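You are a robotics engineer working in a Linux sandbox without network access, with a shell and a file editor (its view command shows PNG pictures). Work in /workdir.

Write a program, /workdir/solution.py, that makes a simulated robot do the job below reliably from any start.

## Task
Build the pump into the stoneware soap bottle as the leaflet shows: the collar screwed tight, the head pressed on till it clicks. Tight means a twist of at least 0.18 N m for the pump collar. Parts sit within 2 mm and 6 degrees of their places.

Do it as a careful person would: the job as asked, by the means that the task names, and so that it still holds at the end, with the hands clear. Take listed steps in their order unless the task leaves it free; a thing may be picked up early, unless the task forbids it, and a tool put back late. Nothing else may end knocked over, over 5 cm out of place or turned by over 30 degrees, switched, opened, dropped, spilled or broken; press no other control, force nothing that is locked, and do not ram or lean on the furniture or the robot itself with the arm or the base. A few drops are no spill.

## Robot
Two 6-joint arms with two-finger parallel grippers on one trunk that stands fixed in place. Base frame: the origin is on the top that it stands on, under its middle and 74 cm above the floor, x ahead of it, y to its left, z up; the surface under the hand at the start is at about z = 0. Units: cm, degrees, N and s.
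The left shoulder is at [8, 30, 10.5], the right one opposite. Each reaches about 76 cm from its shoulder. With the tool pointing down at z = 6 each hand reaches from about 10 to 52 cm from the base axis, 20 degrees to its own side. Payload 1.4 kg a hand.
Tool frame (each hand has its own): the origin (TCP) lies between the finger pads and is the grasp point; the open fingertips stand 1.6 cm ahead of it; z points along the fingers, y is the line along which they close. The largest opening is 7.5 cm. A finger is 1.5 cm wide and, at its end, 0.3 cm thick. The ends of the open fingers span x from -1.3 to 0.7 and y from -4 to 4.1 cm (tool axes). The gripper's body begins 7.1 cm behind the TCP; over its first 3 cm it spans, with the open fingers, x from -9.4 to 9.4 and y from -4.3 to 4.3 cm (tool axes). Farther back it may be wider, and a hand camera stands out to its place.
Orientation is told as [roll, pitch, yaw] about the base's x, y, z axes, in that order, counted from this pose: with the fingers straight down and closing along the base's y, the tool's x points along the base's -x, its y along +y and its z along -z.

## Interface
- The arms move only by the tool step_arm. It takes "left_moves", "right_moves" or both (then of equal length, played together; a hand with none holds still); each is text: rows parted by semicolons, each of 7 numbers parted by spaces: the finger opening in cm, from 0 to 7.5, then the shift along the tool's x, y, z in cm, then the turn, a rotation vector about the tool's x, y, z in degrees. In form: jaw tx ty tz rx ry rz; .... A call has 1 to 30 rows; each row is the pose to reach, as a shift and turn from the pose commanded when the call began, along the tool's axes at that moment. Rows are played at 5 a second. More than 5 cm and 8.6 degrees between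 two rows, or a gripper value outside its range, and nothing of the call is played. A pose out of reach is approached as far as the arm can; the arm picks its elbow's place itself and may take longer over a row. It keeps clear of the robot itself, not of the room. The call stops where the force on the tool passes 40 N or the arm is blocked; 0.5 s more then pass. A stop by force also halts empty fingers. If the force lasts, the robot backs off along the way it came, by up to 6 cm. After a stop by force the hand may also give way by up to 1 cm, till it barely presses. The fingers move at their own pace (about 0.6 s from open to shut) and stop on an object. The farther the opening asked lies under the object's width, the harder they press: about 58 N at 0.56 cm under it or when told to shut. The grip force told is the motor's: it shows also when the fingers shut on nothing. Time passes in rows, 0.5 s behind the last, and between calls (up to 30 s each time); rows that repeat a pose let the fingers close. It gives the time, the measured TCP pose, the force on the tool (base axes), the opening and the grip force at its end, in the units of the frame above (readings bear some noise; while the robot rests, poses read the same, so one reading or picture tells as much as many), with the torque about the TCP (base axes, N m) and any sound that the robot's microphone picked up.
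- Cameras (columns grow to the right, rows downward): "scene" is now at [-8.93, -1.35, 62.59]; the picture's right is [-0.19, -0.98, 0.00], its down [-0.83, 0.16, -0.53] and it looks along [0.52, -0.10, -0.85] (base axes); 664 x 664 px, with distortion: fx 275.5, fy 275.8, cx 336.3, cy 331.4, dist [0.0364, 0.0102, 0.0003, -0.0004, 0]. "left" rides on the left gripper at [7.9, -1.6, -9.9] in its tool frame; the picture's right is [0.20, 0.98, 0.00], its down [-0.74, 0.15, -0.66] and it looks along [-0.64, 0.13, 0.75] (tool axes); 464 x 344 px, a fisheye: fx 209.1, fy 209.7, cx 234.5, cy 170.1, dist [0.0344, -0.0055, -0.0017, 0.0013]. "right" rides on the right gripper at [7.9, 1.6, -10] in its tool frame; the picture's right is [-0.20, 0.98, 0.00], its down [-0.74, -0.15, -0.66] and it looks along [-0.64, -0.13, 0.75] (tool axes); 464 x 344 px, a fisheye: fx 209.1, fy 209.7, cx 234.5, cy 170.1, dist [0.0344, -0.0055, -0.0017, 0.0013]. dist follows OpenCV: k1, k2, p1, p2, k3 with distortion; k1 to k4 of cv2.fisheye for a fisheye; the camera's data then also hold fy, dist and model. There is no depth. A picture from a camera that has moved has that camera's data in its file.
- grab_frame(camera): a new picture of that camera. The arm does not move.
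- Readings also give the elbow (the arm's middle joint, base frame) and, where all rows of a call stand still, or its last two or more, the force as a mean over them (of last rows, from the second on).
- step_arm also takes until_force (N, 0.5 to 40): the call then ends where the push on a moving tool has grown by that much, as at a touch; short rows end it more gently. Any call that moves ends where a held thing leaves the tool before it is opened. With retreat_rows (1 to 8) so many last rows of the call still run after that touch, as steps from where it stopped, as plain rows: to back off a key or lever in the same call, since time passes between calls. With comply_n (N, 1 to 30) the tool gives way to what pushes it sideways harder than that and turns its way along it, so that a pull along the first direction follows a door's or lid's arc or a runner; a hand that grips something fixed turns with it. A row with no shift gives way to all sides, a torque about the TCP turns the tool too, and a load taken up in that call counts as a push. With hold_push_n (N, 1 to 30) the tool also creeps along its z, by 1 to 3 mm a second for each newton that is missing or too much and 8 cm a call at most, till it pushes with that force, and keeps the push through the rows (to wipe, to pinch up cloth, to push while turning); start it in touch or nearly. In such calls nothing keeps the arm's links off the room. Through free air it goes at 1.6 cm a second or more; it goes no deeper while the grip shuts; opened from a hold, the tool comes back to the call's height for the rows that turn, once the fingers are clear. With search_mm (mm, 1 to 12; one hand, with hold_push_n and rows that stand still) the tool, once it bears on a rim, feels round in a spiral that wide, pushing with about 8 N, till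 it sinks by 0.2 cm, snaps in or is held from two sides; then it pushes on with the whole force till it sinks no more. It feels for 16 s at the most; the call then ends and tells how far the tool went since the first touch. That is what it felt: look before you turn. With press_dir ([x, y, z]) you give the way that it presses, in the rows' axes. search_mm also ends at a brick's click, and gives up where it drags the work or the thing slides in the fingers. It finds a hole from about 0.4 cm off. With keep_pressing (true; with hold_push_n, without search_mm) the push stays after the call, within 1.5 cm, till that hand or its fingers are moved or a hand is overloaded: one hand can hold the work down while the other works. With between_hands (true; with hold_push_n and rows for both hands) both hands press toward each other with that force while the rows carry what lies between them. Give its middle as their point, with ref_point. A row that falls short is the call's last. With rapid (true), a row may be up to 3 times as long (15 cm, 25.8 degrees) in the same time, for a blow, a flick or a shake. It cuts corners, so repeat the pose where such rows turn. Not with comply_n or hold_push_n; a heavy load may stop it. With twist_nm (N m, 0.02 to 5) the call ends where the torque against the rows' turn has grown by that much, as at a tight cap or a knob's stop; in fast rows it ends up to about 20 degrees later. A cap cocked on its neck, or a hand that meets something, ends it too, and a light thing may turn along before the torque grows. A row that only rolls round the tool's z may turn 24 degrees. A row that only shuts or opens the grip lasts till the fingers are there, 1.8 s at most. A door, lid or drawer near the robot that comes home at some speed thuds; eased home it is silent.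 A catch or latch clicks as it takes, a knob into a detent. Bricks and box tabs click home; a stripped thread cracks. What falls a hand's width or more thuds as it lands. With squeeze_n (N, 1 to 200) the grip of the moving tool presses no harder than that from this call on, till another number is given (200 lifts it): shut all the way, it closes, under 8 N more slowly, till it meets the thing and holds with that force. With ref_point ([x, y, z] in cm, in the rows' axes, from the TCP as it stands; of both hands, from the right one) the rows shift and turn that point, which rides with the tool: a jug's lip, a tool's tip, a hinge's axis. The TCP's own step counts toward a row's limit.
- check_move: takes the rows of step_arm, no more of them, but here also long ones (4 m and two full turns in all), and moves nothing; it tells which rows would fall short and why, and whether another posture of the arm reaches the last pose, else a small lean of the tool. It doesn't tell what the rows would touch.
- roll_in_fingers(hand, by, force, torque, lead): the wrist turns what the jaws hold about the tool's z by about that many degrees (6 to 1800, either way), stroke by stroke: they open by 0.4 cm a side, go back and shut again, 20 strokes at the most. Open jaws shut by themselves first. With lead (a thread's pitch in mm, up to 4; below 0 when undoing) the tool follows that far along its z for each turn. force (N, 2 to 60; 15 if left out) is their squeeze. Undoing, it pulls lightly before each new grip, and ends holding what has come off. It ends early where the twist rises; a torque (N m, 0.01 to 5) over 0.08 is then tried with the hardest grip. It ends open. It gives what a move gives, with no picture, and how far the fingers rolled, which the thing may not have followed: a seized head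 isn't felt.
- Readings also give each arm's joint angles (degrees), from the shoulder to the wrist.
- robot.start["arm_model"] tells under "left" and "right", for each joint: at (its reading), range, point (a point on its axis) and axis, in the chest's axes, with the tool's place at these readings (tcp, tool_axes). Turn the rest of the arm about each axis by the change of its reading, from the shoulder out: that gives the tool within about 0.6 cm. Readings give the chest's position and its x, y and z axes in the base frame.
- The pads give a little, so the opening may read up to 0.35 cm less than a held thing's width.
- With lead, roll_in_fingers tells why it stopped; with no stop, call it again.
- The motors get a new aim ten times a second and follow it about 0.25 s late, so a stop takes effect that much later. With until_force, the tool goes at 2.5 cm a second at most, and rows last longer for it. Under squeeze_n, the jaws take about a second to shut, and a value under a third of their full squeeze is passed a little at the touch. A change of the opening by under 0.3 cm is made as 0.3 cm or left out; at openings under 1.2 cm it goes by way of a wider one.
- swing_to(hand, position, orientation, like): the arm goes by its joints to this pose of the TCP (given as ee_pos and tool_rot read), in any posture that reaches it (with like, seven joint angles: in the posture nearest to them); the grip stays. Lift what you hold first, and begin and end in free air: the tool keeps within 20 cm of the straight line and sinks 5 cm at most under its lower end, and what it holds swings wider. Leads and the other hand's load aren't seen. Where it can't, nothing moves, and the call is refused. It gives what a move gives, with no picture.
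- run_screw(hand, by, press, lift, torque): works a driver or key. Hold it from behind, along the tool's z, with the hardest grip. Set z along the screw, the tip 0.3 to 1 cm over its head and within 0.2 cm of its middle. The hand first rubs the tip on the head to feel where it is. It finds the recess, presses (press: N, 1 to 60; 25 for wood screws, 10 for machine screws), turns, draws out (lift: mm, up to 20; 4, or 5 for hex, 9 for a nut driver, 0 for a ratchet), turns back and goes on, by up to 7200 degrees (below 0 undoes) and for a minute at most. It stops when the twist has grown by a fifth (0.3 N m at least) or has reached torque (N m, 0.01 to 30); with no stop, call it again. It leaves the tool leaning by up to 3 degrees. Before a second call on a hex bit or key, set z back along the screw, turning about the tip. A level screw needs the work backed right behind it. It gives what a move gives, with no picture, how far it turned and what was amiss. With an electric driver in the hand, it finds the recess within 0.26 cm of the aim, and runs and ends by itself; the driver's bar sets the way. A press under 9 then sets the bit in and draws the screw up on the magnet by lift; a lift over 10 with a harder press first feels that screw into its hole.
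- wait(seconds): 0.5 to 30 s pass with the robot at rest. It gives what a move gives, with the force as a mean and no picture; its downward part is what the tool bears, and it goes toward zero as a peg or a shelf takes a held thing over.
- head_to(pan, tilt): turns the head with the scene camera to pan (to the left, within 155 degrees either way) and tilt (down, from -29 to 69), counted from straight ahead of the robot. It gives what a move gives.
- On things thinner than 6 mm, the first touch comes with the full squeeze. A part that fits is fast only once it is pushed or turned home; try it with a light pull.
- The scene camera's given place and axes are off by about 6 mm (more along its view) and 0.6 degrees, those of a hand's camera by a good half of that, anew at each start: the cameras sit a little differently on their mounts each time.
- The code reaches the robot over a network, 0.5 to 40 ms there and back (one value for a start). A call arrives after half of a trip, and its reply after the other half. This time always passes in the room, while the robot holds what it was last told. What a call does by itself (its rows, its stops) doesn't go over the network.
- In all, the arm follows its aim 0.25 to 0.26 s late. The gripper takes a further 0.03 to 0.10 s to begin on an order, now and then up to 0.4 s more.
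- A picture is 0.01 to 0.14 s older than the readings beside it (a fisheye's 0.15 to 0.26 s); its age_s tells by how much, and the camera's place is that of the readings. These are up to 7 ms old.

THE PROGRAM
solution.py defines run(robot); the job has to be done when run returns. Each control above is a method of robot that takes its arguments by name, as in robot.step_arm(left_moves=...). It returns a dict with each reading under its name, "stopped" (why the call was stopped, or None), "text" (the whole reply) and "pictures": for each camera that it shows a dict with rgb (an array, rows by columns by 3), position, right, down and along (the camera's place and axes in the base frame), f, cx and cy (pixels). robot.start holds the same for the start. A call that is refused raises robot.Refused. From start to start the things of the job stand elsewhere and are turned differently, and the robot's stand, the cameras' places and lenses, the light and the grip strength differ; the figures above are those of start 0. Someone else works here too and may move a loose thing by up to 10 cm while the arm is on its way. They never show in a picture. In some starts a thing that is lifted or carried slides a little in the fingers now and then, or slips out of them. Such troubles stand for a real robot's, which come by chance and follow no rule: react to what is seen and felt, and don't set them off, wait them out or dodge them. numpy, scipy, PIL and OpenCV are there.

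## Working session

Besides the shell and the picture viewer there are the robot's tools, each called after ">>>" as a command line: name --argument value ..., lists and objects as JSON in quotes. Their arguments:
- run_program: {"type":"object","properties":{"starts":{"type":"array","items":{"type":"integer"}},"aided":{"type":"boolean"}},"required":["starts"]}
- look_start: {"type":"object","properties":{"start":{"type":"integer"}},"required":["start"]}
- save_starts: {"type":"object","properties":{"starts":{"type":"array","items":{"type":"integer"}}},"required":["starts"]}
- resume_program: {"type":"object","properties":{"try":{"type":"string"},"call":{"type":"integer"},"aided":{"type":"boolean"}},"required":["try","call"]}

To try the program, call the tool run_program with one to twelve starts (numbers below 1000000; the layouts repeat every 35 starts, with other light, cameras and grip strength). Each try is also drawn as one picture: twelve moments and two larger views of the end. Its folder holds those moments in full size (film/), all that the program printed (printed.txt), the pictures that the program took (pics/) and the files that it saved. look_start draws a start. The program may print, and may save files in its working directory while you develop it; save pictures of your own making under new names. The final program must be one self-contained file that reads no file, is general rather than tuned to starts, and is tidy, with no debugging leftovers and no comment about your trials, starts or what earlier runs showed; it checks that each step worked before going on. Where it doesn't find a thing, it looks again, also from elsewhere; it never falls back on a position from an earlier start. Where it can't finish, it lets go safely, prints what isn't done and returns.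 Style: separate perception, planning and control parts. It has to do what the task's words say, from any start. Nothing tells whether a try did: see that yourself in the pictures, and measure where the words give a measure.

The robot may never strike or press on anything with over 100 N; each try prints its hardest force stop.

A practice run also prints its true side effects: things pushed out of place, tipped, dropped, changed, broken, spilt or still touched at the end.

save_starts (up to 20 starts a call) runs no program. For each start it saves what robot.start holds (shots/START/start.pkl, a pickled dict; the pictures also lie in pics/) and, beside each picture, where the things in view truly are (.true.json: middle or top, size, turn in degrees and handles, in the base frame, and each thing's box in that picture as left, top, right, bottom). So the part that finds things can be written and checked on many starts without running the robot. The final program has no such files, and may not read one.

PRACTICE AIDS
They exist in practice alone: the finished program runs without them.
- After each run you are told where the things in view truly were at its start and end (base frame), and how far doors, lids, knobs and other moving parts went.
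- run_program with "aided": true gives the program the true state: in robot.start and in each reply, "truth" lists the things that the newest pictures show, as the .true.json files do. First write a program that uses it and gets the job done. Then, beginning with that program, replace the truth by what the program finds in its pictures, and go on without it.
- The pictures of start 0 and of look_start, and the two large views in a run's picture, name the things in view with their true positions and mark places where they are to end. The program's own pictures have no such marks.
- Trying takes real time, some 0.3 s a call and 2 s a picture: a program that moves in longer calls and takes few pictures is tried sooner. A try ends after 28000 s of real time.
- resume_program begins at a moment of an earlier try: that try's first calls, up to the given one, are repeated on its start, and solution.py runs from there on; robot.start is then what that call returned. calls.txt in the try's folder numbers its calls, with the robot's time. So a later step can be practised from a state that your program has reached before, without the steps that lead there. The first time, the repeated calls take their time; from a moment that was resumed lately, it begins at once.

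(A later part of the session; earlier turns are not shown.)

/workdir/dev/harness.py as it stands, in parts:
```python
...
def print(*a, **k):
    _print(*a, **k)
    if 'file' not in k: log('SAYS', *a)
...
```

```bash
cd /workdir && cat > solution.py <<'E'
import numpy as np
def run(robot):
    s=robot.start
    print(' | '.join(l for l in s['text'].split('\n') if l.startswith(('time','left_ee','left_tool','left_contact','heard','stopped'))))
    for cam in ('scene','right','left'):
        r=robot.grab_frame(camera=cam)
        for t in r.get('truth',[]):
            if 'gasket' in t['name']: print(cam,t)
E
```

```text
(no output)
```

>>> resume_program --try "066_start3036" --call 96 --aided true

```text
start 3036: the program ran to its end; ended at 160 s after 3 calls; force stops 0; side effects: none; picture: runs/069_start3036/film.png
truly, at the start (base frame, cm): stoneware bottle middle [35.7, 4.3, 6.4], turned -89.0 degrees; neck gasket middle [22.3, 8.5, 2.3], turned -92.0 degrees; pump barrel middle [38.6, 12.1, 2.2], turned 133.0 degrees; valve ball middle [21.4, -7.0, 2.9], turned -92.0 degrees; pump spring middle [41.1, 0.9, 2.3], turned -61.0 degrees; pump piston middle [30.2, -6.5, 3.0], turned -171.0 degrees; pump collar middle [14.6, -9.7, 2.7], turned -56.0 degrees; pump head middle [18.3, -0.3, 2.3], turned -45.0 degrees; blue work board middle [27.6, 0.8, 2.4], turned -92.0 degrees; salts carton middle [49.5, 60.5, 1.0], turned -175.0 degrees; soap pump leaflet middle [60.5, 0.3, 13.3], turned -94.0 degrees; nail brush middle [61.0, 60.5, 1.1], turned 170.0 degrees; lavender soap middle [49.0, 68.5, 1.1], turned 175.0 degrees
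truly, at the end (base frame, cm): stoneware bottle middle [35.7, 4.3, 6.4], turned -89.0 degrees; neck gasket middle [35.8, 4.2, 11.8], turned 177.0 degrees; pump barrel middle [38.6, 12.1, 2.2], turned 133.0 degrees; valve ball middle [21.4, -7.0, 2.9], turned -92.0 degrees; pump spring middle [41.1, 0.9, 2.3], turned -61.0 degrees; pump piston middle [30.2, -6.5, 3.0], turned -171.0 degrees; pump collar middle [14.6, -9.7, 2.7], turned -56.0 degrees; pump head middle [18.3, -0.3, 2.3], turned -45.0 degrees; blue work board middle [27.6, 0.8, 2.4], turned -92.0 degrees; soap pump leaflet middle [60.5, 0.3, 13.3], turned -94.0 degrees
time_s: 159.9 | left_ee_pos: [41.82, 15.65, 3.31] | left_tool_rot: [-2.8, 2.0, 40.4] | left_contact_force: [-0.7, 1.1, 0.7]
scene {'name': 'neck gasket', 'centre': [35.8, 4.2, 11.8], 'size': [2.9, 2.9, 0.3], 'yaw': 177.0, 'tilt': 0, 'foot_top_z': [11.6, 11.9]}
right {'name': 'neck gasket', 'centre': [35.8, 4.2, 11.8], 'size': [2.9, 2.9, 0.3], 'yaw': 177.0, 'tilt': 0, 'foot_top_z': [11.6, 11.9]}
left {'name': 'neck gasket', 'centre': [35.8, 4.2, 11.8], 'size': [2.9, 2.9, 0.3], 'yaw': 177.0, 'tilt': 0, 'foot_top_z': [11.6, 11.9]}
```

```bash
cd /workdir && ls runs/069_start3036/pics | tail -8; python3 - <<'E'
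import cv2,glob,numpy as np
fs=sorted(glob.glob('runs/069_start3036/pics/*.png'))[-3:]
ims=[]
for f in fs:
    im=cv2.imread(f)
    if 'scene' in f: im=cv2.resize(im[220:340,240:400],(640,480),interpolation=cv2.INTER_CUBIC)
    else: im=cv2.resize(im,(640,480),interpolation=cv2.INTER_CUBIC)
    ims.append(im)
ims.append(0*ims[0])
cv2.imwrite('tmp/v.png',np.vstack([np.hstack(ims[:2]),np.hstack(ims[2:])]))
E
grep -n "def fingers" -A16 src/50_control.py
cat > solution.py <<'E'
import numpy as np
def show(robot,tag,s):
    r=robot.grab_frame(camera='scene')
    print(tag,s['time_s'],s['left_finger_gap'],s['left_grasp_force'],[l for l in s['text'].split('\n') if 'heard' in l],[(t['centre'],t['tilt']) for t in r.get('truth',[]) if 'gasket' in t['name']])
def run(robot):
    show(robot,'wait',robot.wait(seconds=5))
    for jaw in (3.7,3.3,3.0,2.6,0):
        show(robot,jaw,robot.step_arm(left_moves=';'.join(['%s 0 0 0 0 0 0'%jaw]*4),squeeze_n=15))
E
```

```text
121_scene.json
121_scene.png
122_right.json
122_right.png
123_left.json
123_left.png
264:    def fingers(self, opening, squeeze=None, rows=2):
265-        self.jaw = float(np.clip(opening, 0, 7.5))
266-        return self.play([self.command] * rows, **({} if squeeze is None else {"squeeze_n": squeeze}))
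267-
268-
269-class Link:
270-    """The connection to the robot; it passes each reply's readings on to the arms."""
271-
272-    def __init__(self, robot):
273-        self.robot = robot
274-        self.arms = {hand: Arm(self, hand, robot.start) for hand in SIDE}
275-        self.sounds = []
276-        self.crowdings = 0  # how often the robot has held an arm back from the other one
277-
278-    def call(self, name, **arguments):
279-        """The reply, or None if the robot refused."""
280-        try:
```

View /workdir/tmp/v.png

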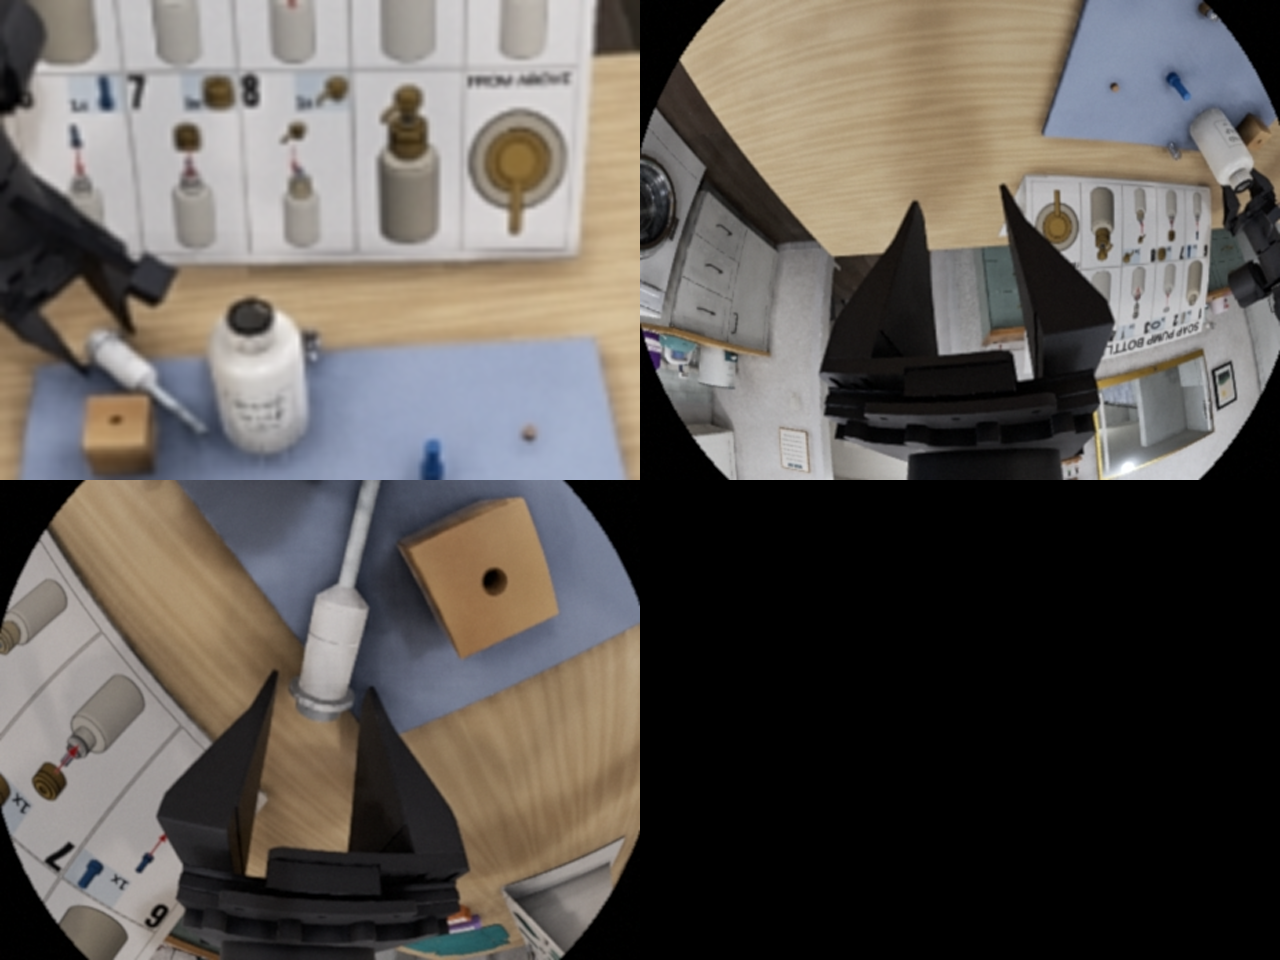

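>>> resume_program --try "066_start3036" --call 96 --aided true

```text
start 3036: the program ran to its end; ended at 173 s after 12 calls; force stops 0; side effects: pump barrel is still touched; picture: runs/070_start3036/film.png
truly, at the start (base frame, cm): stoneware bottle middle [35.7, 4.3, 6.4], turned -89.0 degrees; neck gasket middle [22.3, 8.5, 2.3], turned -92.0 degrees; pump barrel middle [38.6, 12.1, 2.2], turned 133.0 degrees; valve ball middle [21.4, -7.0, 2.9], turned -92.0 degrees; pump spring middle [41.1, 0.9, 2.3], turned -61.0 degrees; pump piston middle [30.2, -6.5, 3.0], turned -171.0 degrees; pump collar middle [14.6, -9.7, 2.7], turned -56.0 degrees; pump head middle [18.3, -0.3, 2.3], turned -45.0 degrees; blue work board middle [27.6, 0.8, 2.4], turned -92.0 degrees; salts carton middle [49.5, 60.5, 1.0], turned -175.0 degrees; soap pump leaflet middle [60.5, 0.3, 13.3], turned -94.0 degrees; nail brush middle [61.0, 60.5, 1.1], turned 170.0 degrees; lavender soap middle [49.0, 68.5, 1.1], turned 175.0 degrees
truly, at the end (base frame, cm): stoneware bottle middle [35.7, 4.3, 6.4], turned -89.0 degrees; neck gasket middle [35.7, 4.3, 11.8], turned -179.0 degrees; pump barrel middle [38.6, 12.1, 2.2], turned 134.0 degrees; valve ball middle [21.4, -7.0, 2.9], turned -92.0 degrees; pump spring middle [41.1, 0.9, 2.3], turned -61.0 degrees; pump piston middle [30.2, -6.5, 3.0], turned -171.0 degrees; pump collar middle [14.6, -9.7, 2.7], turned -56.0 degrees; pump head middle [18.3, -0.3, 2.3], turned -45.0 degrees; blue work board middle [27.6, 0.8, 2.4], turned -92.0 degrees; soap pump leaflet middle [60.5, 0.3, 13.3], turned -94.0 degrees
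wait 165.4 4.16 0.1 [] [([35.8, 4.2, 11.8], 0)]
3.7 167.1 3.86 0.0 [] [([35.8, 4.2, 11.8], 0)]
3.3 168.7 3.3 0.0 [] [([35.8, 4.2, 11.8], 0)]
3.0 170.0 3.0 0.1 [] [([35.8, 4.3, 11.8], 0)]
2.6 171.4 2.84 15.7 [] [([35.8, 4.2, 11.8], 0)]
0 172.8 2.84 15.1 [] [([35.7, 4.3, 11.8], 0)]
```

```bash
cd /workdir && cat > solution.py <<'E'
import numpy as np
def run(robot):
    out=[]
    for i in range(24):
        s=robot.wait(seconds=4)
        r=robot.grab_frame(camera='left')
        g=[(t['centre'],t['yaw'],t['tilt']) for t in r.get('truth',[]) if 'gasket' in t['name']]
        if not g:
            r=robot.grab_frame(camera='scene')
            g=[(t['centre'],t['yaw'],t['tilt']) for t in r.get('truth',[]) if 'gasket' in t['name']]
        out.append('%.0f:%s%s'%(s['time_s'],str(g).replace(' ',''),'THUD' if 'thud' in s['text'] else ''))
    print(' '.join(out))
E
grep -l "no longer in its place" runs/*/printed.txt; grep -n "gasket" runs/065_start2021/log.txt | cut -c1-230 | head -30; grep -n "GASKET" src/*.py | cut -c1-170 | head -20
```

```text
runs/043_start215/printed.txt
runs/043_start296/printed.txt
runs/046_start474/printed.txt
runs/066_start3036/printed.txt
12:[38 57s] CHECKPOINT gasket 38
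13:[41 69s]   measured #0 pics [26] | gasket 0.70/114 t0.7 err [-0.04  0.02 -0.03]
14:[41 69s] fill gasket 0.8445664 0.24029557
15:[41 69s] WAY gasket cost 0.2 right 1 lean 23 open 4.22 cpu 20
17:[47 83s]   measured #1 pics [29] | gasket 0.85/112 t0.4 err [-0.02 -0.05 -0.06]
18:[47 83s] fill gasket 0.95647496 0.31056553
19:[49 84s]   measured #2 pics [30] | gasket 0.87/107 t0.9 err [ 0.01 -0.09 -0.06]
20:[49 84s] fill gasket 0.9038196 0.29661202
21:[51 86s] before grip gasket pad off [ 0.03  0.03 -0.04] gap 4.22 q [ 65.  26.   3.  48.  19. -52.] lag [-0.21  1.09  0.09  0.01 -0.45  0.13]
22:[52 89s] gripped gasket pad off [ 0.06 -0.02 -0.16] gap 2.84 q [ 65.  26.   3.  48.  19. -52.] lag [-0.2   0.96  0.03  0.06 -0.35  0.14]
25:[64 105s]   measured #4 pics [35, 36] | bottle 0.82/359 t0.1 err [ 0.01 -0.11  0.  ] | gasket 0.81/162 t4.2 err [-0.17 -0.11  0.07] T5
26:[68 109s]   measured #5 pics [37, 38] | bottle 0.83/364 t0.1 err [-0.   -0.12  0.  ] | gasket 0.69/164 t0.5 err [-0.15 -0.1   0.06]
27:[68 109s] gate gasket off [ 0.05 -0.08 -0.38] turn [-0.45  0.31 -0.  ] gap 2.84 TRUE gasket origin [ 0.2  -0.1  11.27] tilt 1 yaw 166.0 (call 68) bottle [35.7, 4.3, 6.4] tilt 0 yaw -89.0
28:[72 112s]   measured #6 pics [39, 40] | bottle 0.79/337 t0.0 err [ 0.02 -0.12  0.01] | gasket 0.62/165 t2.7 err [ 0.   -0.12 -0.03]
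29:[72 112s] gate gasket off [ 0.19 -0.   -0.23] turn [ 0.08 -2.73 -0.  ] gap 2.84 TRUE gasket origin [ 0.2   0.   10.57] tilt 1 yaw 166.0 (call 72) bottle [35.7, 4.3, 6.4] tilt 0 yaw -89.0
30:[78 118s]   measured #7 pics [41, 42] | bottle 0.78/352 t0.0 err [ 0.05 -0.13  0.01] | gasket 0.64/162 t1.2 err [ 0.04 -0.13 -0.03] T3
31:[78 118s] gate gasket off [-0.    0.11  0.07] turn [0.49 1.11 0.  ] gap 2.84 TRUE gasket origin [ 0.    0.1  10.86] tilt 3 yaw 166.0 (call 78) bottle [35.7, 4.3, 6.4] tilt 0 yaw -89.0
32:[82 120s]   measured #8 pics [43, 44] | bottle 0.79/356 t0.1 err [ 0.05 -0.13  0.01] | gasket 0.66/161 t1.9 err [-0.01 -0.13 -0.02] T3
33:[82 120s] gate gasket off [0.04 0.01 0.08] turn [-0.13  1.9   0.  ] gap 2.84 TRUE gasket origin [ 0.1   0.   10.86] tilt 3 yaw 167.0 (call 82) bottle [35.7, 4.3, 6.4] tilt 0 yaw -89.0
34:[87 126s]   measured #9 pics [45, 46] | bottle 0.84/291 t0.0 err [ 0.04 -0.1   0.  ] | gasket 0.65/162 t1.1 err [ 0.02 -0.11 -0.06]
35:[87 126s] SEAT gasket [ 0.02 -0.03  1.04] TRUE gasket origin [ 0.    0.   10.46] tilt 0 yaw 167.0 (call 87) bottle [35.7, 4.3, 6.4] tilt 0 yaw -89.0
46:[112 174s]   measured #13 pics [56] | bottle 0.80/165 t0.0 err [ 0.02 -0.14  0.  ] | gasket 0.86/91 t1.0 err [ 0.02 -0.16 -0.07]
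47:[117 176s]   measured #14 pics [58, 59] | bottle 0.80/163 t0.0 err [ 0.04 -0.11  0.  ] | gasket 0.83/92 t1.0 err [ 0.04 -0.13 -0.08] | barrel 0.72/415 t0.6 err [0.03 0.   0.09]
48:[121 179s]   measured #15 pics [60, 61] | bottle 0.79/165 t0.0 err [ 0.02 -0.11  0.  ] | gasket 0.82/91 t1.0 err [ 0.01 -0.13 -0.07] | barrel 0.67/409 t0.3 err [ 0.07  0.12 -0.12]
50:[125 183s]   measured #16 pics [62, 63] | bottle 0.84/276 t0.1 err [ 0.01 -0.04  0.  ] | gasket 0.67/121 t0.9 err [-0.   -0.04 -0.08] | barrel 0.54/299 t0.5 err [-0.03 -0.03  0.05]
52:[131 189s]   measured #17 pics [64, 65] | bottle 0.84/270 t0.0 err [ 0.01  0.   -0.  ] | gasket 0.56/114 t0.9 err [-0.    0.01 -0.09] | barrel 0.56/287 t0.4 err [ 0.04  0.   -0.  ]
54:[135 193s]   measured #18 pics [66, 67] | bottle 0.86/307 t0.0 err [ 0.01  0.02 -0.  ] | gasket 0.76/104 t0.9 err [ 0.    0.03 -0.07] | barrel 0.53/220 t0.7 err [-0.01  0.03  0.06]
260:[629 966s] END TRUE gasket origin [ 0.1  -0.2  10.46] tilt 0 yaw 168.0 (call 336) bottle [35.7, 4.3, 6.4] tilt 0 yaw -92.0
src/31_kinds.py:66:GASKET = Kind("gasket", [Lathe([(1.1, 0), (1.41, 0), (1.46, 0.05), (1.46, 0.22), (1.41, 0.27), (1.1, 0.27)])],
src/31_kinds.py:95:PEG_SEATS = {GASKET: (-5.5, 7.5, 2.12), BALL: (-6.0, -8.0, 2.95)}  # on the board, as are the fixtures' places
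src/31_kinds.py:96:FIXTURES = [(BLOCK, (6, 13)), (peg(1.12, 0.9), PEG_SEATS[GASKET][:2]), (peg(0.6, 1.15), PEG_SEATS[BALL][:2]),
src/36_finder.py:23:         PISTON: Looks(BLUE, 0.13, [0, 94, 180]), GASKET: Looks(BLACK, 0.1, [0, 25]),
src/36_finder.py:287:            unlikely = 0.25 * np.tanh(2 * toppling) + (kind is GASKET) * (turns[:, 2, 2] < 0.75)
src/36_finder.py:307:        points = Backdrop.grid(self.room, spacing, {BOTTLE: 4.5, GASKET: 0.2}.get(kind, 0.8))
src/36_finder.py:432:        if thing.kind is GASKET and self._hangs_at_peg(thing, pictures):
src/36_finder.py:450:        if thing.kind is GASKET and thing.points > 60 and thing.support < (0.5 if len(pictures) > 1 else 0.3):
src/36_finder.py:501:        if part.kind is GASKET:
src/36_finder.py:507:        seat = self.room.peg_seat(GASKET)
src/36_finder.py:510:        return self._best_guess(GASKET, [pose(seat), *guesses], pictures)
src/36_finder.py:514:        near = np.linalg.norm(gasket.position - self.room.peg_seat(GASKET)) < 2
src/44_grasps.py:50:    Step(GASKET, [Pinch(0.14, 0.36, 0.07, 3, aside=1.24), Pinch(0.14, 2.92, 0.38, 3, jaw=2.62)],
src/60_work.py:371:        if last.kind in (GASKET, PISTON) and last.points > 60 and last.support < 0.2:
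src/60_work.py:447:        part, across = self.things[step.name], 0.15 if step.kind is GASKET else 0.05
src/70_job.py:93:        ring, pictures = self.room.peg_seat(GASKET) + 1.5 * CIRCLE, []
src/70_job.py:95:            pictures += filter(None, [self.worker.close_up(ring + UP / 2, GASKET.radius, earlier=pictures)])
src/70_job.py:98:            self.room.things["gasket"] = Thing(GASKET, at)
src/70_job.py:122:        if self.search_newcomers(kind, scene, pictures) or kind is GASKET and self.search_peg():
```

>>> resume_program --try "066_start3036" --call 96 --aided true

```text
start 3036: the program ran to its end; ended at 270 s after 48 calls; force stops 0; side effects: none; picture: runs/071_start3036/film.png
truly, at the start (base frame, cm): stoneware bottle middle [35.7, 4.3, 6.4], turned -89.0 degrees; neck gasket middle [22.3, 8.5, 2.3], turned -92.0 degrees; pump barrel middle [38.6, 12.1, 2.2], turned 133.0 degrees; valve ball middle [21.4, -7.0, 2.9], turned -92.0 degrees; pump spring middle [41.1, 0.9, 2.3], turned -61.0 degrees; pump piston middle [30.2, -6.5, 3.0], turned -171.0 degrees; pump collar middle [14.6, -9.7, 2.7], turned -56.0 degrees; pump head middle [18.3, -0.3, 2.3], turned -45.0 degrees; blue work board middle [27.6, 0.8, 2.4], turned -92.0 degrees; salts carton middle [49.5, 60.5, 1.0], turned -175.0 degrees; soap pump leaflet middle [60.5, 0.3, 13.3], turned -94.0 degrees; nail brush middle [61.0, 60.5, 1.1], turned 170.0 degrees; lavender soap middle [49.0, 68.5, 1.1], turned 175.0 degrees
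truly, at the end (base frame, cm): stoneware bottle middle [35.7, 4.3, 6.4], turned -89.0 degrees; neck gasket middle [35.8, 4.2, 11.8], turned 177.0 degrees; pump barrel middle [38.6, 12.1, 2.2], turned 133.0 degrees; valve ball middle [21.4, -7.0, 2.9], turned -92.0 degrees; pump spring middle [41.1, 0.9, 2.3], turned -61.0 degrees; pump piston middle [30.2, -6.5, 3.0], turned -171.0 degrees; pump collar middle [14.6, -9.7, 2.7], turned -56.0 degrees; pump head middle [18.3, -0.3, 2.3], turned -45.0 degrees; blue work board middle [27.6, 0.8, 2.4], turned -92.0 degrees; soap pump leaflet middle [60.5, 0.3, 13.3], turned -94.0 degrees
164:[([35.8,4.2,11.8],177.0,0)] 169:[([35.8,4.2,11.8],177.0,0)] 174:[([35.8,4.2,11.8],177.0,0)] 178:[([35.8,4.2,11.8],177.0,0)] 183:[([35.8,4.2,11.8],177.0,0)] 187:[([35.8,4.2,11.8],177.0,0)] 192:[([35.8,4.2,11.8],177.0,0)] 196:[([35.8,4.2,11.8],177.0,0)] 201:[([35.8,4.2,11.8],177.0,0)] 206:[([35.8,4.2,11.8],177.0,0)] 210:[([35.8,4.2,11.8],177.0,0)] 215:[([35.8,4.2,11.8],177.0,0)] 219:[([35.8,4.2,11.8],177.0,0)] 224:[([35.8,4.2,11.8],177.0,0)] 229:[([35.8,4.2,11.8],177.0,0)] 233:[([35.8,4.2,11.8],177.0,0)] 238:[([35.8,4.2,11.8],177.0,0)] 242:[([35.8,4.2,11.8],177.0,0)] 247:[([35.8,4.2,11.8],177.0,0)] 252:[([35.8,4.2,11.8],177.0,0)] 256:[([35.8,4.2,11.8],177.0,0)] 261:[([35.8,4.2,11.8],177.0,0)] 265:[([35.8,4.2,11.8],177.0,0)] 270:[([35.8,4.2,11.8],177.0,0)]
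```

```bash
cd /workdir && for r in 043_start215 043_start296 046_start474; do echo == $r; cat runs/$r/printed.txt | head -8; grep -n "no longer" -B14 runs/$r/log.txt | grep -v "fill\|measured" | cut -c1-215 | head -12; done; sed -n 28,75p src/44_grasps.py
```

```text
== 043_start215
the bottle is not where it was
the bottle has been moved
the gasket has slipped out of the fingers
the bottle has been moved
the gasket is no longer in its place
the fingers did not get hold of the gasket
the gasket is not where it was seen
the fingers did not get hold of the gasket
59-[138 218s]   rival barrel score 13.30 fit 0.75 t86 -> t87 support 0.90
61-[141 223s]   rival barrel score 25.03 fit 0.75 t82 -> t85 support 0.91
63-[141 223s] WAY barrel cost 0.2 right 0 lean 83 open 4.2 cpu 44
64-[143 226s] found bottle NONE
67-[147 235s] before grip barrel pad off [-0.03 -0.01 -0.04] gap 4.19 q [ 73.  15.  18.  61.   2. -31.] lag [-0.13  0.72  0.18 -0.15  0.22 -0.17]
68-[148 238s] gripped barrel pad off [ 0.01 -0.01 -0.05] gap 2.82 q [ 73.  15.  18.  61.   2. -31.] lag [-0.1   0.75  0.11 -0.05  0.25 -0.16]
69-[150 240s] found bottle NONE
71-[154 248s] found bottle NONE
73:[159 258s] SAYS the gasket is no longer in its place
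== 043_start296
the bottle has been moved
the bottle is not where it was
the bottle is not where it was
the gasket is no longer in its place
the bottle is not where it was
the gasket has slipped out of the fingers
the bottle is not where it was
the bottle is not where it was
57-[130 210s] found bottle fit 0.78 at [33.   -3.63  1.  ] t0 err [-1.44  0.09  2.1 ] T90
58-[132 214s] found bottle fit 0.79 at [33.   -3.73  1.  ] t0 err [-1.44 -0.01  2.1 ] T90
59-[134 218s] found bottle fit 0.79 at [33.03 -3.63  1.  ] t0 err [-1.41  0.09  2.1 ] T90
60-[135 218s] found bottle fit 0.79 at [33.02 -3.63  1.  ] t0 err [-1.43  0.09  2.1 ] T90
63-[138 225s] SAYS the bottle is not where it was
64-[141 228s] found bottle fit 0.78 at [33.02 -3.59  1.  ] t0 err [-1.42  0.13  2.1 ] T90
65-[143 232s] found bottle fit 0.79 at [33.01 -3.63  1.  ] t0 err [-1.43  0.09  2.1 ] T90
66-[144 232s] found bottle fit 0.79 at [33.01 -3.63  1.  ] t0 err [-1.43  0.09  2.1 ] T90
69-[148 240s] found bottle fit 0.81 at [32.82 -3.67  1.  ] t0 err [-1.63  0.05  2.1 ] T90
71:[152 247s] SAYS the gasket is no longer in its place
== 046_start474
the barrel has slipped out of the fingers
the spring has lodged in the barrel's mouth
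the spring does not go in
the collar is not to be seen in its place
the piston is no longer in its place
no hand can get at the piston
no hand can get at the piston
no hand can get at the piston
        axes = tool_axes(spin, lean)
        down = -axes[2]
        pad = PAD_CORNERS[1] if self.shallow else PAD + UP * max(0, 0.6 - 0.36 * self.width)
        pad = pad + down * (((PAD_CORNERS - pad) @ down).max() - self.overhang)
        return self.frame @ pose(-axes @ (pad + [0, self.aside, 0]), axes)


class Step:
    """A part's way into the bottle. Heights are those of its origin over the bottle's foot.

    pinches: the grips for putting it in, the best first; spare: a grip that leaves room for those.
    guide: the thing that it is lined up with. gates: where it is lined up on the way down, as
    (height, point of the part to centre, tolerance). rim: where it meets a tight opening, if any."""

    def __init__(self, kind, pinches, spare, guide, gates, rim, release, seat):
        self.kind, self.name, self.pinches, self.pinch, self.spare = kind, kind.name, pinches, pinches[0], spare
        self.guide, self.gates, self.rim, self.release, self.seat = guide, gates, rim, release, seat


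HOVER = 0.5  # a part is lined up this far over a tight opening
SPOUT_PINCH = Pinch(1.63, 0.64, 0.6, 20, out=2.6)
STEPS = [
    Step(GASKET, [Pinch(0.14, 0.36, 0.07, 3, aside=1.24), Pinch(0.14, 2.92, 0.38, 3, jaw=2.62)],
         Pinch(0.14, 0.36, 0.45, 3, True, aside=1.24), "bottle",
         [(11.7, 0, 0.3), (10.76, 0, 0.08)], None, 10.76, 10.43),
    Step(BARREL, [Pinch(9.85, 2.9, 0.55, 15)], Pinch(7.2, 2.14, 0.8, 15, True), "bottle",
         [(12.3, 0, 0.4), (5.5, 5.5, 0.15), (3.8, 6.6, 0.15)], None, 2.2, 1.0),
    Step(BALL, [Pinch(0, 1.2, 0.4, 6)], Pinch(0, 1.2, 0.3, 6, True), "barrel",
         [(13.5, 0, 0.4), (12.5, 0, 0.2)], None, 12.5, 7.6),
    Step(SPRING, [Pinch(1.7, 1.45, 0.55, 4)], Pinch(0.45, 1.45, 0.5, 4, True), "barrel",
         [(13.2, 0, 0.35)], (11.79, 0, 0.07), 11.0, 8.3),
    Step(PISTON, [Pinch(3.0, 0.98, 0.8, 10)], Pinch(0.45, 1.49, 0.5, 10, True), "barrel",
         [(13.2, 0, 0.35)], (11.79, 0, 0.06), 10.75, 10.45),
    Step(COLLAR, [Pinch(1.6, 3.76, 0.85, 20)], Pinch(0.6, 3.76, 0.6, 20, True), "piston",
         [(15.3, 0, 0.35), (13.0, 2.3, 0.3)], (11.75, 2.3, 0.06), 10.25, 10.14),
    Step(HEAD, [Pinch(1.6, 2.56, 0.6, 20)], Pinch(0.42, 1.7, 0.45, 20, True), "piston",
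         [(15.4, 0, 0.3)], (14.0, 0, 0.06), 13.0, 13.0)]
COLLAR_TIGHT, THREAD_PITCH = 9.22, 0.3
BODY_PINCH = Pinch(6, 5.8, 0.6, 28)

Way = namedtuple("Way", "cost hand pinch hold opening rise")
Handover = namedtuple("Handover", "cost pinch hold place")
Strokes = namedtuple("Strokes", "cost hand lean spin angle")


class Grasps:
    """Chooses hand, direction and lean of a grip so that both ends of a carry are within reach."""
grep: runs/046_start474/log.txt: No such file or directory
```

```bash
cd /workdir && cat dev/harness.py | cut -c1-200; grep -n "def setting_down" -A28 src/44_grasps.py; grep -l "bottle has been moved\|bottle is not where" runs/*/printed.txt | sed 's/runs.//;s/.printed.txt//' | tr '\n' ' '
```

```text
import pickle, time, traceback, os, io
np.set_printoptions(precision=2, suppress=True, linewidth=220)
NAMES = {'bottle': 'stoneware bottle', 'gasket': 'neck gasket', 'barrel': 'pump barrel', 'ball': 'valve ball', 'spring': 'pump spring',
         'piston': 'pump piston', 'collar': 'pump collar', 'head': 'pump head'}
KINDS = {k.name: k for k in (BOTTLE, GASKET, BARREL, BALL, SPRING, PISTON, COLLAR, HEAD)}
class Dev:
    truth = {}; shots = []; calls = 0; tag = None; t0 = time.time(); time = 0; worker = job = None; pictures = []; trace = []; fits = []; reply = None
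_log = open('log.txt', 'w')
def log(*a): print('[%d %.0fs]' % (Dev.calls, Dev.time), *a, file=_log, flush=True)
_call = Link.call
def call(self, name, **kw):
    r = _call(self, name, **kw)
    if r is None: log('REFUSED', name, {k: v for k, v in kw.items() if 'moves' not in k}); return r
    Dev.calls += 1; Dev.time = r.get('time_s', Dev.time); Dev.reply = r
    for t in r.get('truth', []): Dev.truth[t['name']] = dict(t, call=Dev.calls)
    odd = [l for l in r['text'].split('\n') if l and not l.startswith(('time_s', 'left', 'right', 'chest', 'head pan', 'stops so far')) or 'reach' in l]
    if name != 'grab_frame':
        if r['stopped'] or odd: log('NOTE', name, r['stopped'], odd)
        Dev.trace.append((Dev.calls, name, {h: (a.command, a.reading, a.force, a.moment, a.gap) for h, a in self.arms.items()}))
    return r
Link.call = call
_develop = Eyes.develop
def develop(self, camera, data):
    p = _develop(self, camera, data)
    p.index = len(Dev.shots); Dev.pictures = Dev.pictures[-30:] + [p]
    Dev.shots.append(dict(camera=camera, data={k: v for k, v in data.items() if k != 'rgb'}, png=cv2.imencode('.png', data['rgb'][..., ::-1])[1], pose=p.pose, cov=p.cov, tag=Dev.tag, call=Dev.calls,
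        arms={h: dict(base=a.base, angles=a.angles, gap=a.gap, reading=a.reading, lag=a.lag, mount=a.calibration.mount, held=a.held and a.held.kind.name, grasp=a.held and a.held.seat) for h, a in self
        truth=dict(Dev.truth), board=self.room.board.pose, things={n: t.pose for n, t in self.room.things.items()}, built=list(self.room.built), support=self.room.board.support * self.room.board.point
    return p
Eyes.develop = develop
def dump():
    pickle.dump(Dev.shots, open('shots.pkl', 'wb')); pickle.dump(dict(trace=Dev.trace, fits=Dev.fits), open('trace.pkl', 'wb'))
    log('real %.0f s cpu %.0f s, %d calls, %d pictures' % (time.time() - Dev.t0, time.process_time(), Dev.calls, len(Dev.shots)))
def to_world(room):
    B = Dev.truth['blue work board']
    return room.board.pose @ inverse(pose([*B['centre'][:2], 0], rot_z(B['yaw'] + 90)))
def true_centre(room, name): return apply(to_world(room), Dev.truth[NAMES[name]]['centre'])
def rel(name):
    """true centre of a part relative to the bottle's foot"""
    if NAMES[name] not in Dev.truth: return ''
    T, B = Dev.truth[NAMES[name]], Dev.truth[NAMES['bottle']]
    return 'TRUE %s origin %s tilt %s yaw %s (call %d) bottle %s tilt %s yaw %s' % (name, np.array(T['centre']) - B['centre'] + [0, 0, 5.2 - KINDS[name].middle[2]], T['tilt'], T['yaw'], T.get('call', 
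def err(t):
    W = Dev.worker
    if NAMES.get(t.kind.name) not in Dev.truth or 'blue work board' not in Dev.truth: return ''
    T = Dev.truth[NAMES[t.kind.name]]
    return 'err %s%s' % (apply(t.pose, t.kind.middle) - true_centre(Dev.job.room, t.kind.name), ' T%.0f' % T['tilt'] if T['tilt'] > 1 else '')
def note(what, *a):
    if what == 'measured':
        things, pictures = a
        Dev.fits.append(dict(things=[(t.kind.name, t.pose, t.cov) for t in things], pictures=[(p.index, p.pose) for p in pictures]))
        log('  measured #%d pics' % (len(Dev.fits) - 1), [p.index for p in pictures], *['| %s %.2f/%d t%.1f %s' % (t.kind.name, t.support, t.points, angle_between(t.axis, UP), err(t)) for t in things]
    elif what in ('before grip', 'gripped', 'lifted'):
        step, arm, tool = a
        log(what, step.name, 'pad off', apply(arm.tool, PAD) - apply(tool, PAD), 'gap', arm.gap, 'q', arm.angles.round(0), 'lag', arm.lag)
    elif what == 'gate':
        step, arm, goal, off = a
        log(what, step.name, 'off', off, 'turn', difference(arm.tool, goal)[3:], 'gap', arm.gap, rel(step.name))
    elif what in ('dipped', 'stroke'):
        step, arm, *rest = a
        log(what, step.name, np.array(rest), 'lag', arm.lag, rel(step.name))
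    elif what == 'way':
        step, way = a
        log('WAY', step.name, 'cost %.1f' % way.cost, way.hand, 'spare' if way.pinch is step.spare else 'spout' if way.pinch is SPOUT_PINCH else step.pinches.index(way.pinch), 'lean %.0f' % angle_betw
    elif what == 'found':
        name, m = a
        log('found', name, *(['NONE'] if m.pose is None else ['fit %.2f at' % m.fit, m.pose[:3, 3], 't%.0f' % angle_between(m.pose[:3, 2], UP), err(Thing(KINDS[name], m.pose))]))
    elif what == 'rival':
        name, m, t = a
        log('  rival', name, 'score %.2f fit %.2f t%.0f -> t%.0f support %.2f' % (m.score, m.fit, angle_between(m.pose[:3, 2], UP), angle_between(t.axis, UP), t.support))
    elif what == 'seat':
        log('SEAT', a[0].name, np.array(a[1:]), rel(a[0].name))
    elif what == 'inside':
        log('inside', a[0].name, 'pic', len(Dev.shots) - 1, np.array(a[1:]), rel(a[0].name))
    elif what == 'tighten':
        turn, twist, other, arm, holder, start = a
        log('  tighten turn %.1f twist %.3f holder %.3f' % (turn, twist, other), 'read %.1f' % -difference(arm.tool, start)[5], 'F', arm.force, holder.force, 'M', arm.moment, holder.moment)
    elif what == 'tightening':
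        log('TIGHTENING', a[0], a[1][:3, 3], a[1][:3, 2])
    else: log(what, *[round(x, 2) if isinstance(x, float) else x for x in a])
_print = print
def print(*a, **k):
    _print(*a, **k)
    if 'file' not in k: log('SAYS', *a)
_build = Job.build
def build(self, step):
    Dev.tag = step.name; Dev.worker = self.worker; checkpoint(step.name); _build(self, step)
Job.build = build
_screw = Screwer.screw
def screw(self, step):
    Dev.tag = 'screw'; checkpoint('screw'); _screw(self, step)
Screwer.screw = screw
_tighten = Screwer.tighten
def tighten(self, step):
    Dev.tag = 'tighten'; checkpoint('tighten'); return _tighten(self, step)
Screwer.tighten = tighten
_survey = Job.survey
def survey(self, arm, *a):
    tag, Dev.tag = Dev.tag, 'survey'; r = _survey(self, arm, *a); Dev.tag = tag; return r
Job.survey = survey
def run(robot):
    try:
        if robot.start.get('time_s', 0) > 1:
            job = restore(robot, RESUME)
            try:
                for step in STEPS:
                    if step.name in job.to_do: job.build(step)
            except Trouble as trouble: print(trouble)
            job.clear_away(); print('to do', job.to_do)
        else:
            for t in robot.start.get('truth', []): Dev.truth[t['name']] = dict(t, call=0)
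            Dev.job = Job(robot); Dev.job.run()
    except Exception:
        log(traceback.format_exc()); _print(traceback.format_exc()[-700:])
    finally:
        for c, v in getattr(Dev.job.eyes, 'casts', {}).items(): log('CAST', c, len(v), np.round(v[:4], 2), np.round(np.percentile(v, [5, 25, 50, 75, 95]), 2) if v else '')
        for n in KINDS: log('END', rel(n))
        dump()
SHARED = STEPS + [p for s in STEPS for p in (*s.pinches, s.spare)] + [BODY_PINCH, SPOUT_PINCH]
class _P(pickle.Pickler):
    def persistent_id(s, o):
        if o is Dev.job.link.robot: return 'robot'
        if isinstance(o, (Step, Pinch)) and o in SHARED: return 'shared:%d' % SHARED.index(o)
        if isinstance(o, Backdrop): return 'none'
        if isinstance(o, Kind) and o.name in KINDS: return 'kind:' + o.name
        if isinstance(o, type) or callable(o) and hasattr(o, '__code__'):
            if globals().get(o.__name__) is o: return 'global:' + o.__name__
def checkpoint(name):
    f = io.BytesIO(); _P(f).dump((Dev.job, Dev.truth, Dev.calls, Dev.time)); open('state_%d.pkl' % Dev.calls, 'wb').write(f.getvalue()); log('CHECKPOINT', name, Dev.calls)
def restore(robot, path):
    class U(pickle.Unpickler):
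        def persistent_load(s, i): return robot if i == 'robot' else None if i == 'none' else SHARED[int(i[7:])] if i.startswith('shared:') else KINDS[i[5:]] if i.startswith('kind:') else globals()[i[
    Dev.job, Dev.truth, Dev.calls, Dev.time = U(open(path, 'rb')).load(); Dev.worker = Dev.job.worker; Dev.job.finder.latest = {}
    log('restored', Dev.time, robot.start.get('time_s'))
    return Dev.job
238:    def setting_down(self, hand, thing):
239-        """The tool's pose that has a held part on a free spot of the board, upright if it can stand."""
240-        random, best = self.planner.random, (np.inf, None)
241-        for attempt in range(600):
242-            lie = rot_y(90) @ rot_z(random.uniform(0, 360)) if thing.kind is BARREL or attempt > 300 else np.eye(3)
243-            spot = apply(self.room.board.pose, random.uniform(-1, 1, 3) * [9, 15, 0])
244-            at = pose(spot, rot_z(random.uniform(0, 360)) @ lie)
245-            tool = at @ inverse(thing.seat)
246-            points = np.vstack([apply(at, thing.kind.shell), apply(tool, PAD_CORNERS)])
247-            lift = UP * (BOARD_TOP + 0.1 - points[:, 2].min())
248-            if min(other.distance(points + lift).min() for other in self.room.obstacles([thing])) > 3:
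249-                descent = [shifted(tool, lift + UP * z) for z in (0, 4)]
250-                cost = self.strain(hand, descent, self.arms[hand].gap + 1, [thing], 0.3)
251-                best = min(best, (cost, shifted(tool, lift)), key=lambda option: option[0])
252-            if best[0] < 1.5 + attempt / 60:
253-                break
254-        return best[1]
255-
256-    def _collar_grips(self, hand, step, lean):
257-        """For each direction from which a hand can grip the collar: the strain and the joint angles."""
258-        collar, table = self.room.things[step.name], {}
259-        height = apply(inverse(self.room.things["bottle"].pose), collar.position)[2]
260-        for spin in self.SPINS:
261-            tool = pose(collar.position) @ step.pinch.hold(spin, lean)
262-            low = shifted(tool, UP * (COLLAR_TIGHT - height))
263-            strain = self.strain(hand, [low, backed(tool, 4)], step.pinch.width + 1.3, need=0.3)
264-            if strain < np.inf:
265-                table[spin] = strain, self.planner.joints(hand, tool, -5)
266-        return table
021_start22 021_start7 023_start22 024_start24 035_start118 035_start129 037_start9 038_start1 039_start12 039_start4 042_start244 043_start215 043_start261 043_start296 044_start301 044_start309 046_start400 047_start400 057_start3004 062_start3030 063_start3013 066_start3033 
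```

```bash
cd /workdir && cat src/34_eyes.py
```

```text
# ======================================================================================
# PERCEPTION 3: measuring the bottle, the built parts and the part in the hand
# ======================================================================================

CELL = 0.06


def facing_axes(picture, middle, up):
    """Two axes of a plane through middle that faces the camera, the first rising along up."""
    ray = unit(middle - picture.eye)
    across = unit(np.cross(ray, up))
    return np.array([np.cross(across, ray), across])


def facing_grid(picture, middle, up, half):
    """A square of points round middle, CELL apart, that faces the camera."""
    cells = np.moveaxis(np.mgrid[-half:half + 1, -half:half + 1], 0, -1)
    return middle + CELL * cells @ facing_axes(picture, middle, up)


def stripes(picture, pixels):
    """How strongly a grid of pixels is striped along its rows."""
    shade = np.log(picture.sample(pixels).mean(-1) + 20)
    fine, coarse = (cv2.GaussianBlur(shade, (0, 0), 1.2, sigmaY=blur) for blur in (0.6, 1.2))
    return cv2.GaussianBlur(np.abs(fine - coarse), (0, 0), 1)


def changes(picture, pixels, earlier, steady):
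    """How much a grid of pixels has changed since an earlier picture, which is matched to its steady cells."""
    def change(shift, cells):
        offset = tone(picture.sample(pixels[cells])) - tone(earlier.sample(pixels[cells] + shift))
        return np.linalg.norm(offset - np.median(offset[steady[cells]], 0), axis=-1)

    shift = min(itertools.product(np.arange(-5, 5.1, 0.5), repeat=2),
                key=lambda shift: np.minimum(change(shift, np.s_[::2, ::2])[steady[::2, ::2]], 0.3).mean())
    return cv2.GaussianBlur(change(shift, np.s_[:]), (0, 0), 0.6, sigmaY=1.5)


def coil_shift(spring, slides, pictures, screens, unstaged=None):
    """How far a spring has slid along these two directions. Being shiny and airy, it has no clear outline:
    its silhouette is matched to where a picture is striped, or differs from the unstaged one without it."""
    middle, half = apply(spring.pose, SPRING.middle), 42
    shifts = np.mgrid[-0.9:0.91:0.03, -0.9:0.91:0.03].reshape(2, -1).T @ slides
    scores = -0.15 * (shifts ** 2).sum(1)
    for picture in pictures:
        points = facing_grid(picture, middle, spring.axis, half)
        pixels, beyond = picture.project(points), points + 3 * unit(points - picture.eye)
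        silhouette, seen = spring.hides(picture.eye, beyond, 0), picture.sees(points)
        for screen in screens:
            seen &= ~screen.hides(picture.eye, beyond, 0.12)

        def evidence(signs, known):
            core = signs[silhouette & known]
            if len(core) <= 30:
                return 0 * signs
            return np.clip(np.log(signs / np.median(core) + 1e-3) + 0.7, -0.4, 0.4) * known

        votes = evidence(stripes(picture, pixels), seen)
        if unstaged and np.abs(difference(unstaged.pose, picture.pose)).max() < 1.5:
            known = seen & unstaged.sees(points + 60 * unit(points - picture.eye), 0.05)
            steady = known & ~spring.hides(picture.eye, beyond, 0.4)
            if steady[::2, ::2].sum() > 150 and known[silhouette].sum() > 0.6 * seen[silhouette].sum():
                votes = evidence(changes(picture, pixels, unstaged, steady), known)
        sums = cv2.filter2D(votes.astype(np.float32), -1, silhouette * CELL ** 2, borderType=cv2.BORDER_CONSTANT)
        scores += picture.sample(half + shifts @ facing_axes(picture, middle, spring.axis)[::-1].T / CELL, sums)
    return shifts[scores.argmax()]


def is_outlined(kind):
    """The ball and the spring mirror what is round them, so their outlines tell little."""
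    return kind not in (BALL, SPRING)


def is_doubtful(thing):
    return is_outlined(thing.kind) and thing.support < 0.36


class Eyes:
    """Takes pictures and pins each of them to the board, whose place defines the world."""

    # a held part's play in the fingers (cm and degrees, in the tool's axes), and the reaches of its fit
    FIRM = [0.04, 0.03, 0.04], [0.7, 1, 0.5], (10, 3, 2, 2)
    LOOSE = [0.25, 0.03, 0.25], [1.5, 5, 1], (20, 5, 2, 2)

    def __init__(self, link):
        self.link, self.arms = link, link.arms
        self.room = None
        self.scene = None
        self.unstaged = None  # a picture of the bottle before a part was brought to it
        self.casts = defaultdict(list)  # by how much the board has looked too blue to each camera

    def balance(self, picture, board):
        """Takes the colour cast out of a picture, going by all that its camera has shown of the board."""
        points = apply(board.pose, np.mgrid[-11:12:2, -17:18:2, BOARD_TOP:2].reshape(3, -1).T)
        points, casts = points[picture.sees(points)], self.casts[picture.camera]
        if len(points) > 40:
            casts.append(np.median(blueness(picture.sample(picture.project(points)))) - BOARD_BLUENESS)
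        cast = np.clip(np.median(casts or 0), -0.25, 0.25)
        picture.rgb = picture.rgb * np.exp([cast / 2, 0, -cast / 2]).astype(np.float32)

    def find_board(self, picture):
        """The place of the board's size and shape that is bluest beside the table round it; or None."""
        points = np.moveaxis(np.mgrid[5:65:0.5, -45:45:0.5, BOARD_TOP:2], 0, -1)[:, :, 0]
        blues = blueness(picture.sample(picture.project(points)))
        blues = np.clip(blues, *np.percentile(blues, [25, 90])) - np.median(blues)
        cells, matches = np.moveaxis(np.mgrid[-28:28.1:0.5, -28:28.1:0.5], 0, -1), []
        for turn in range(-90, 90, 3):
            out = (np.abs(cells @ rot_z(turn)[:2, :2]) - BOARD_HALF).max(-1)
            scores = cv2.filter2D(blues, -1, -np.sign(out) * (np.abs(out) < 2.5), borderType=cv2.BORDER_CONSTANT)
            matches.append((scores.max(), turn, points.reshape(-1, 3)[scores.argmax()]))
        _, turn, middle = max(matches)
        board = Thing(BOARD, pose([*middle[:2], 0], rot_z(turn)), spread([2, 2, 0], [0, 0, 5]))
        self.balance(picture, board)
        fit([board], [picture], (10, 6, 4, 2, 2))
        board.cov = spread(0, 0)
        return board if board.support > 0.6 else None

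    def look(self, camera):
        return self.develop(camera, self.link.call("grab_frame", camera=camera)["pictures"][camera])

    def develop(self, camera, data):
        picture = Picture(data)
        picture.camera = camera
        picture.bottles = [copy.copy(thing) for thing in self.room.things.values() if thing.kind is BOTTLE]
        arm = self.arms.get(camera)
        if arm:
            arm.true_to(None)
            picture.reading = arm.reading
            picture.pose, picture.cov = arm.calibration.camera(arm.reading, arm.lag)
        elif self.scene is not None and np.allclose(self.scene[0], picture.pose, atol=0.05):
            picture.pose, picture.cov = self.scene[1], self.scene[2] + spread(0.02, 0.02)
        given, cov = picture.pose, picture.cov
        picture.screens = [each.standing for each in self.arms.values()]
        doubt = 3.6 * np.sqrt(4 * np.trace(cov[:3, :3]) + np.trace(cov[3:, 3:]))
        reaches = (30, 20, 10, 5, 3, 2) if doubt > 2.5 and arm else (10, 5, 3, 2) if doubt > 1.2 else (5, 2)
        board = self.room.board
        self.balance(picture, board)
        fit([board], [picture], reaches, self.room.obstacles())
        if board.support * board.points < 20:
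            picture.pose, picture.cov = given, cov
        elif arm:
            arm.calibration.learn_board(arm.reading, arm.lag, picture, given, cov)
            arm.update()
        else:
            self.scene = Picture(data).pose, picture.pose, picture.cov
        if arm:
            arm.true_to(picture.pose @ inverse(arm.calibration.mount))
        picture.screens = [each.standing for each in self.arms.values()]
        return picture

    def learn_fingers(self, picture):
        """Corrects the camera's seat on the hand by where the empty fingers show."""
        arm = self.arms[picture.camera]
        fingers = Thing(finger_pair(arm.gap), np.eye(4), spread(0.02, 0.2))
        view = copy.copy(picture)
        expected, cov = arm.calibration.mount, spread(0.25, 0.25)
        view.pose, view.cov, view.screens = expected, cov, []
        fit([fingers], [view], (8, 5, 3, 2))
        if fingers.support > 0.4:
            arm.calibration.learn_fingers(view, expected, cov)
            arm.update()

    def measure(self, things, pictures, reaches=(6, 3, 2, 2)):
        """Fits things to pictures, and takes over what that shows of where the hands are."""
        fit(things, pictures, reaches, self.room.obstacles(things))
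        self._true_hands(pictures)
        note("measured", things, pictures)

    def _true_hands(self, pictures):
        for picture in pictures:
            arm = self.arms.get(picture.camera)
            if arm and np.abs(arm.reading - picture.reading).max() < 0.3:
                arm.true_to(picture.pose @ inverse(arm.calibration.mount))

    def measure_bottle(self, picture):
        """Measures where the bottle stands, also if it has been pushed a little; tells whether it was seen."""
        bottle, self.unstaged = self.room.things["bottle"], picture
        before = bottle.pose
        for doubt, reaches, enough in ((0.25, (12, 3, 2), 0.55), (1.0, (30, 8, 3, 2), 0.35)):
            self.measure(self.assembly(doubt), [picture], reaches)
            if bottle.support > enough:
                return True
            bottle.pose = before
        return False

    def measure_built(self, part, pictures, sink, tilt, across=0.05):
        """Measures how a part sits in the bottle; tells whether it was seen there."""
        shown = self.assembly()
        part.cov = spread([across, across, sink], [tilt, tilt, 5 * (part.kind is HEAD)])
        self.measure(shown, pictures, (10, 4, 2, 2))
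        if part.support > 0.3:
            part.home = part.seat
        return part.support > 0.3

    def assembly(self, doubt=0.12):
        """The bottle and the built parts that show, set up for a fit."""
        things, built = self.room.things, self.room.built
        bottle = things["bottle"]
        if not self.room.steadied:
            bottle.pose = pose([*bottle.position[:2], self.room.floor(bottle.position)])
        bottle.cov = spread([doubt, doubt, 0.01], np.array([0.1, 0.1, 0]) * (5 if self.room.steadied else 1))
        shown, covers = [bottle], {"gasket": "barrel", "barrel": "collar", "ball": "barrel", "spring": "barrel"}
        for name in built[1:]:
            part = things[name]
            if covers.get(name) not in built:
                part.seat, part.cov = part.home, part.play
                shown.append(part)
        return shown

    @staticmethod
    def _seat_in(fingers, held, pinch, tip, shift, turn):
        """Sets a held part up for a fit: squarely between the fingers, tipped so far about their
        closing line, and with this much play."""
        grip = pinch.point
        seat = shifted(held.seat, [0, pinch.aside - apply(held.seat, grip)[1], 0])
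        held.carrier, held.seat = fingers, turned(seat, rot_y(tip), apply(seat, grip))
        lever = np.hstack([np.eye(6, 3), twists_about(np.eye(3), apply(held.pose, [grip]), held.position)])
        lever = lever @ np.kron(np.eye(2), fingers.pose[:3, :3])
        held.cov = lever @ spread(shift, turn) @ lever.T

    def sight(self, arm, pictures, unsure=False):
        """Measures a held part against the fingers and the bottle. A part that has slid or tipped
        in the fingers is found by further, wider fits."""
        held, own = arm.held, next(picture for picture in pictures if picture.camera == arm.hand)
        for picture in pictures:
            picture.screens = [self.arms[OTHER[arm.hand]].standing]
        fingers = Thing(finger_pair(arm.gap), arm.tool, spread(0.08, 0.25))
        fingers.ride(own)
        bodies = [*pictures, *[self.room.things[name] for name in self.room.built], fingers, held]
        before, best = [(body.seat, body.cov) for body in bodies], None
        trials = [(0, self.LOOSE, 0), (0, self.FIRM, 0.08)] if unsure else [(0, self.FIRM, 0), (0, self.LOOSE, 0.08)]
        outlined = is_outlined(held.kind) and not arm.pinch.aside  # pinched by its wall, a ring is out of shape
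        if unsure and len(pictures) > 1 and held.kind is not BARREL:
            trials += [(tip, self.LOOSE, 0.1) for tip in (20, -20, 40, -40, 60, -60)]
        for tip, (shift, turn, reaches), margin in trials:
            for body, (seat, cov) in zip(bodies, before):
                body.seat, body.cov = seat, cov
            self._seat_in(fingers, held, arm.pinch, tip, shift, turn)
            things = [*self.assembly(), fingers] + [held] * outlined
            fit(things, sorted(pictures, key=lambda picture: picture is own), reaches, self.room.obstacles(things))
            support = things[-1].support
            if best is None or support - margin > best[0]:
                best = support - 0.1 * bool(tip), support, things[0].support, [(body.seat, body.cov) for body in bodies]
            if support > 0.6 or not outlined:
                break
        _, held.support, things[0].support, fitted = best
        for body, (seat, cov) in zip(bodies, fitted):
            body.seat, body.cov = seat, cov
        if held.kind is SPRING and len(pictures) > 1:
            barrel, slides = self.room.things["barrel"], fingers.pose[:3, 0:3:2].T
            if barrel.distance(apply(held.pose, SPRING.shell)).min() > 0.95:
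                held.pose = shifted(held.pose, coil_shift(held, slides, pictures, [fingers, barrel], self.unstaged))
        held.carrier, tool = arm, fingers.pose
        self._true_hands(pictures)
        arm.true_to(tool)
        note("measured", [thing for thing in things if thing not in (fingers, held)] + [held], pictures)
```

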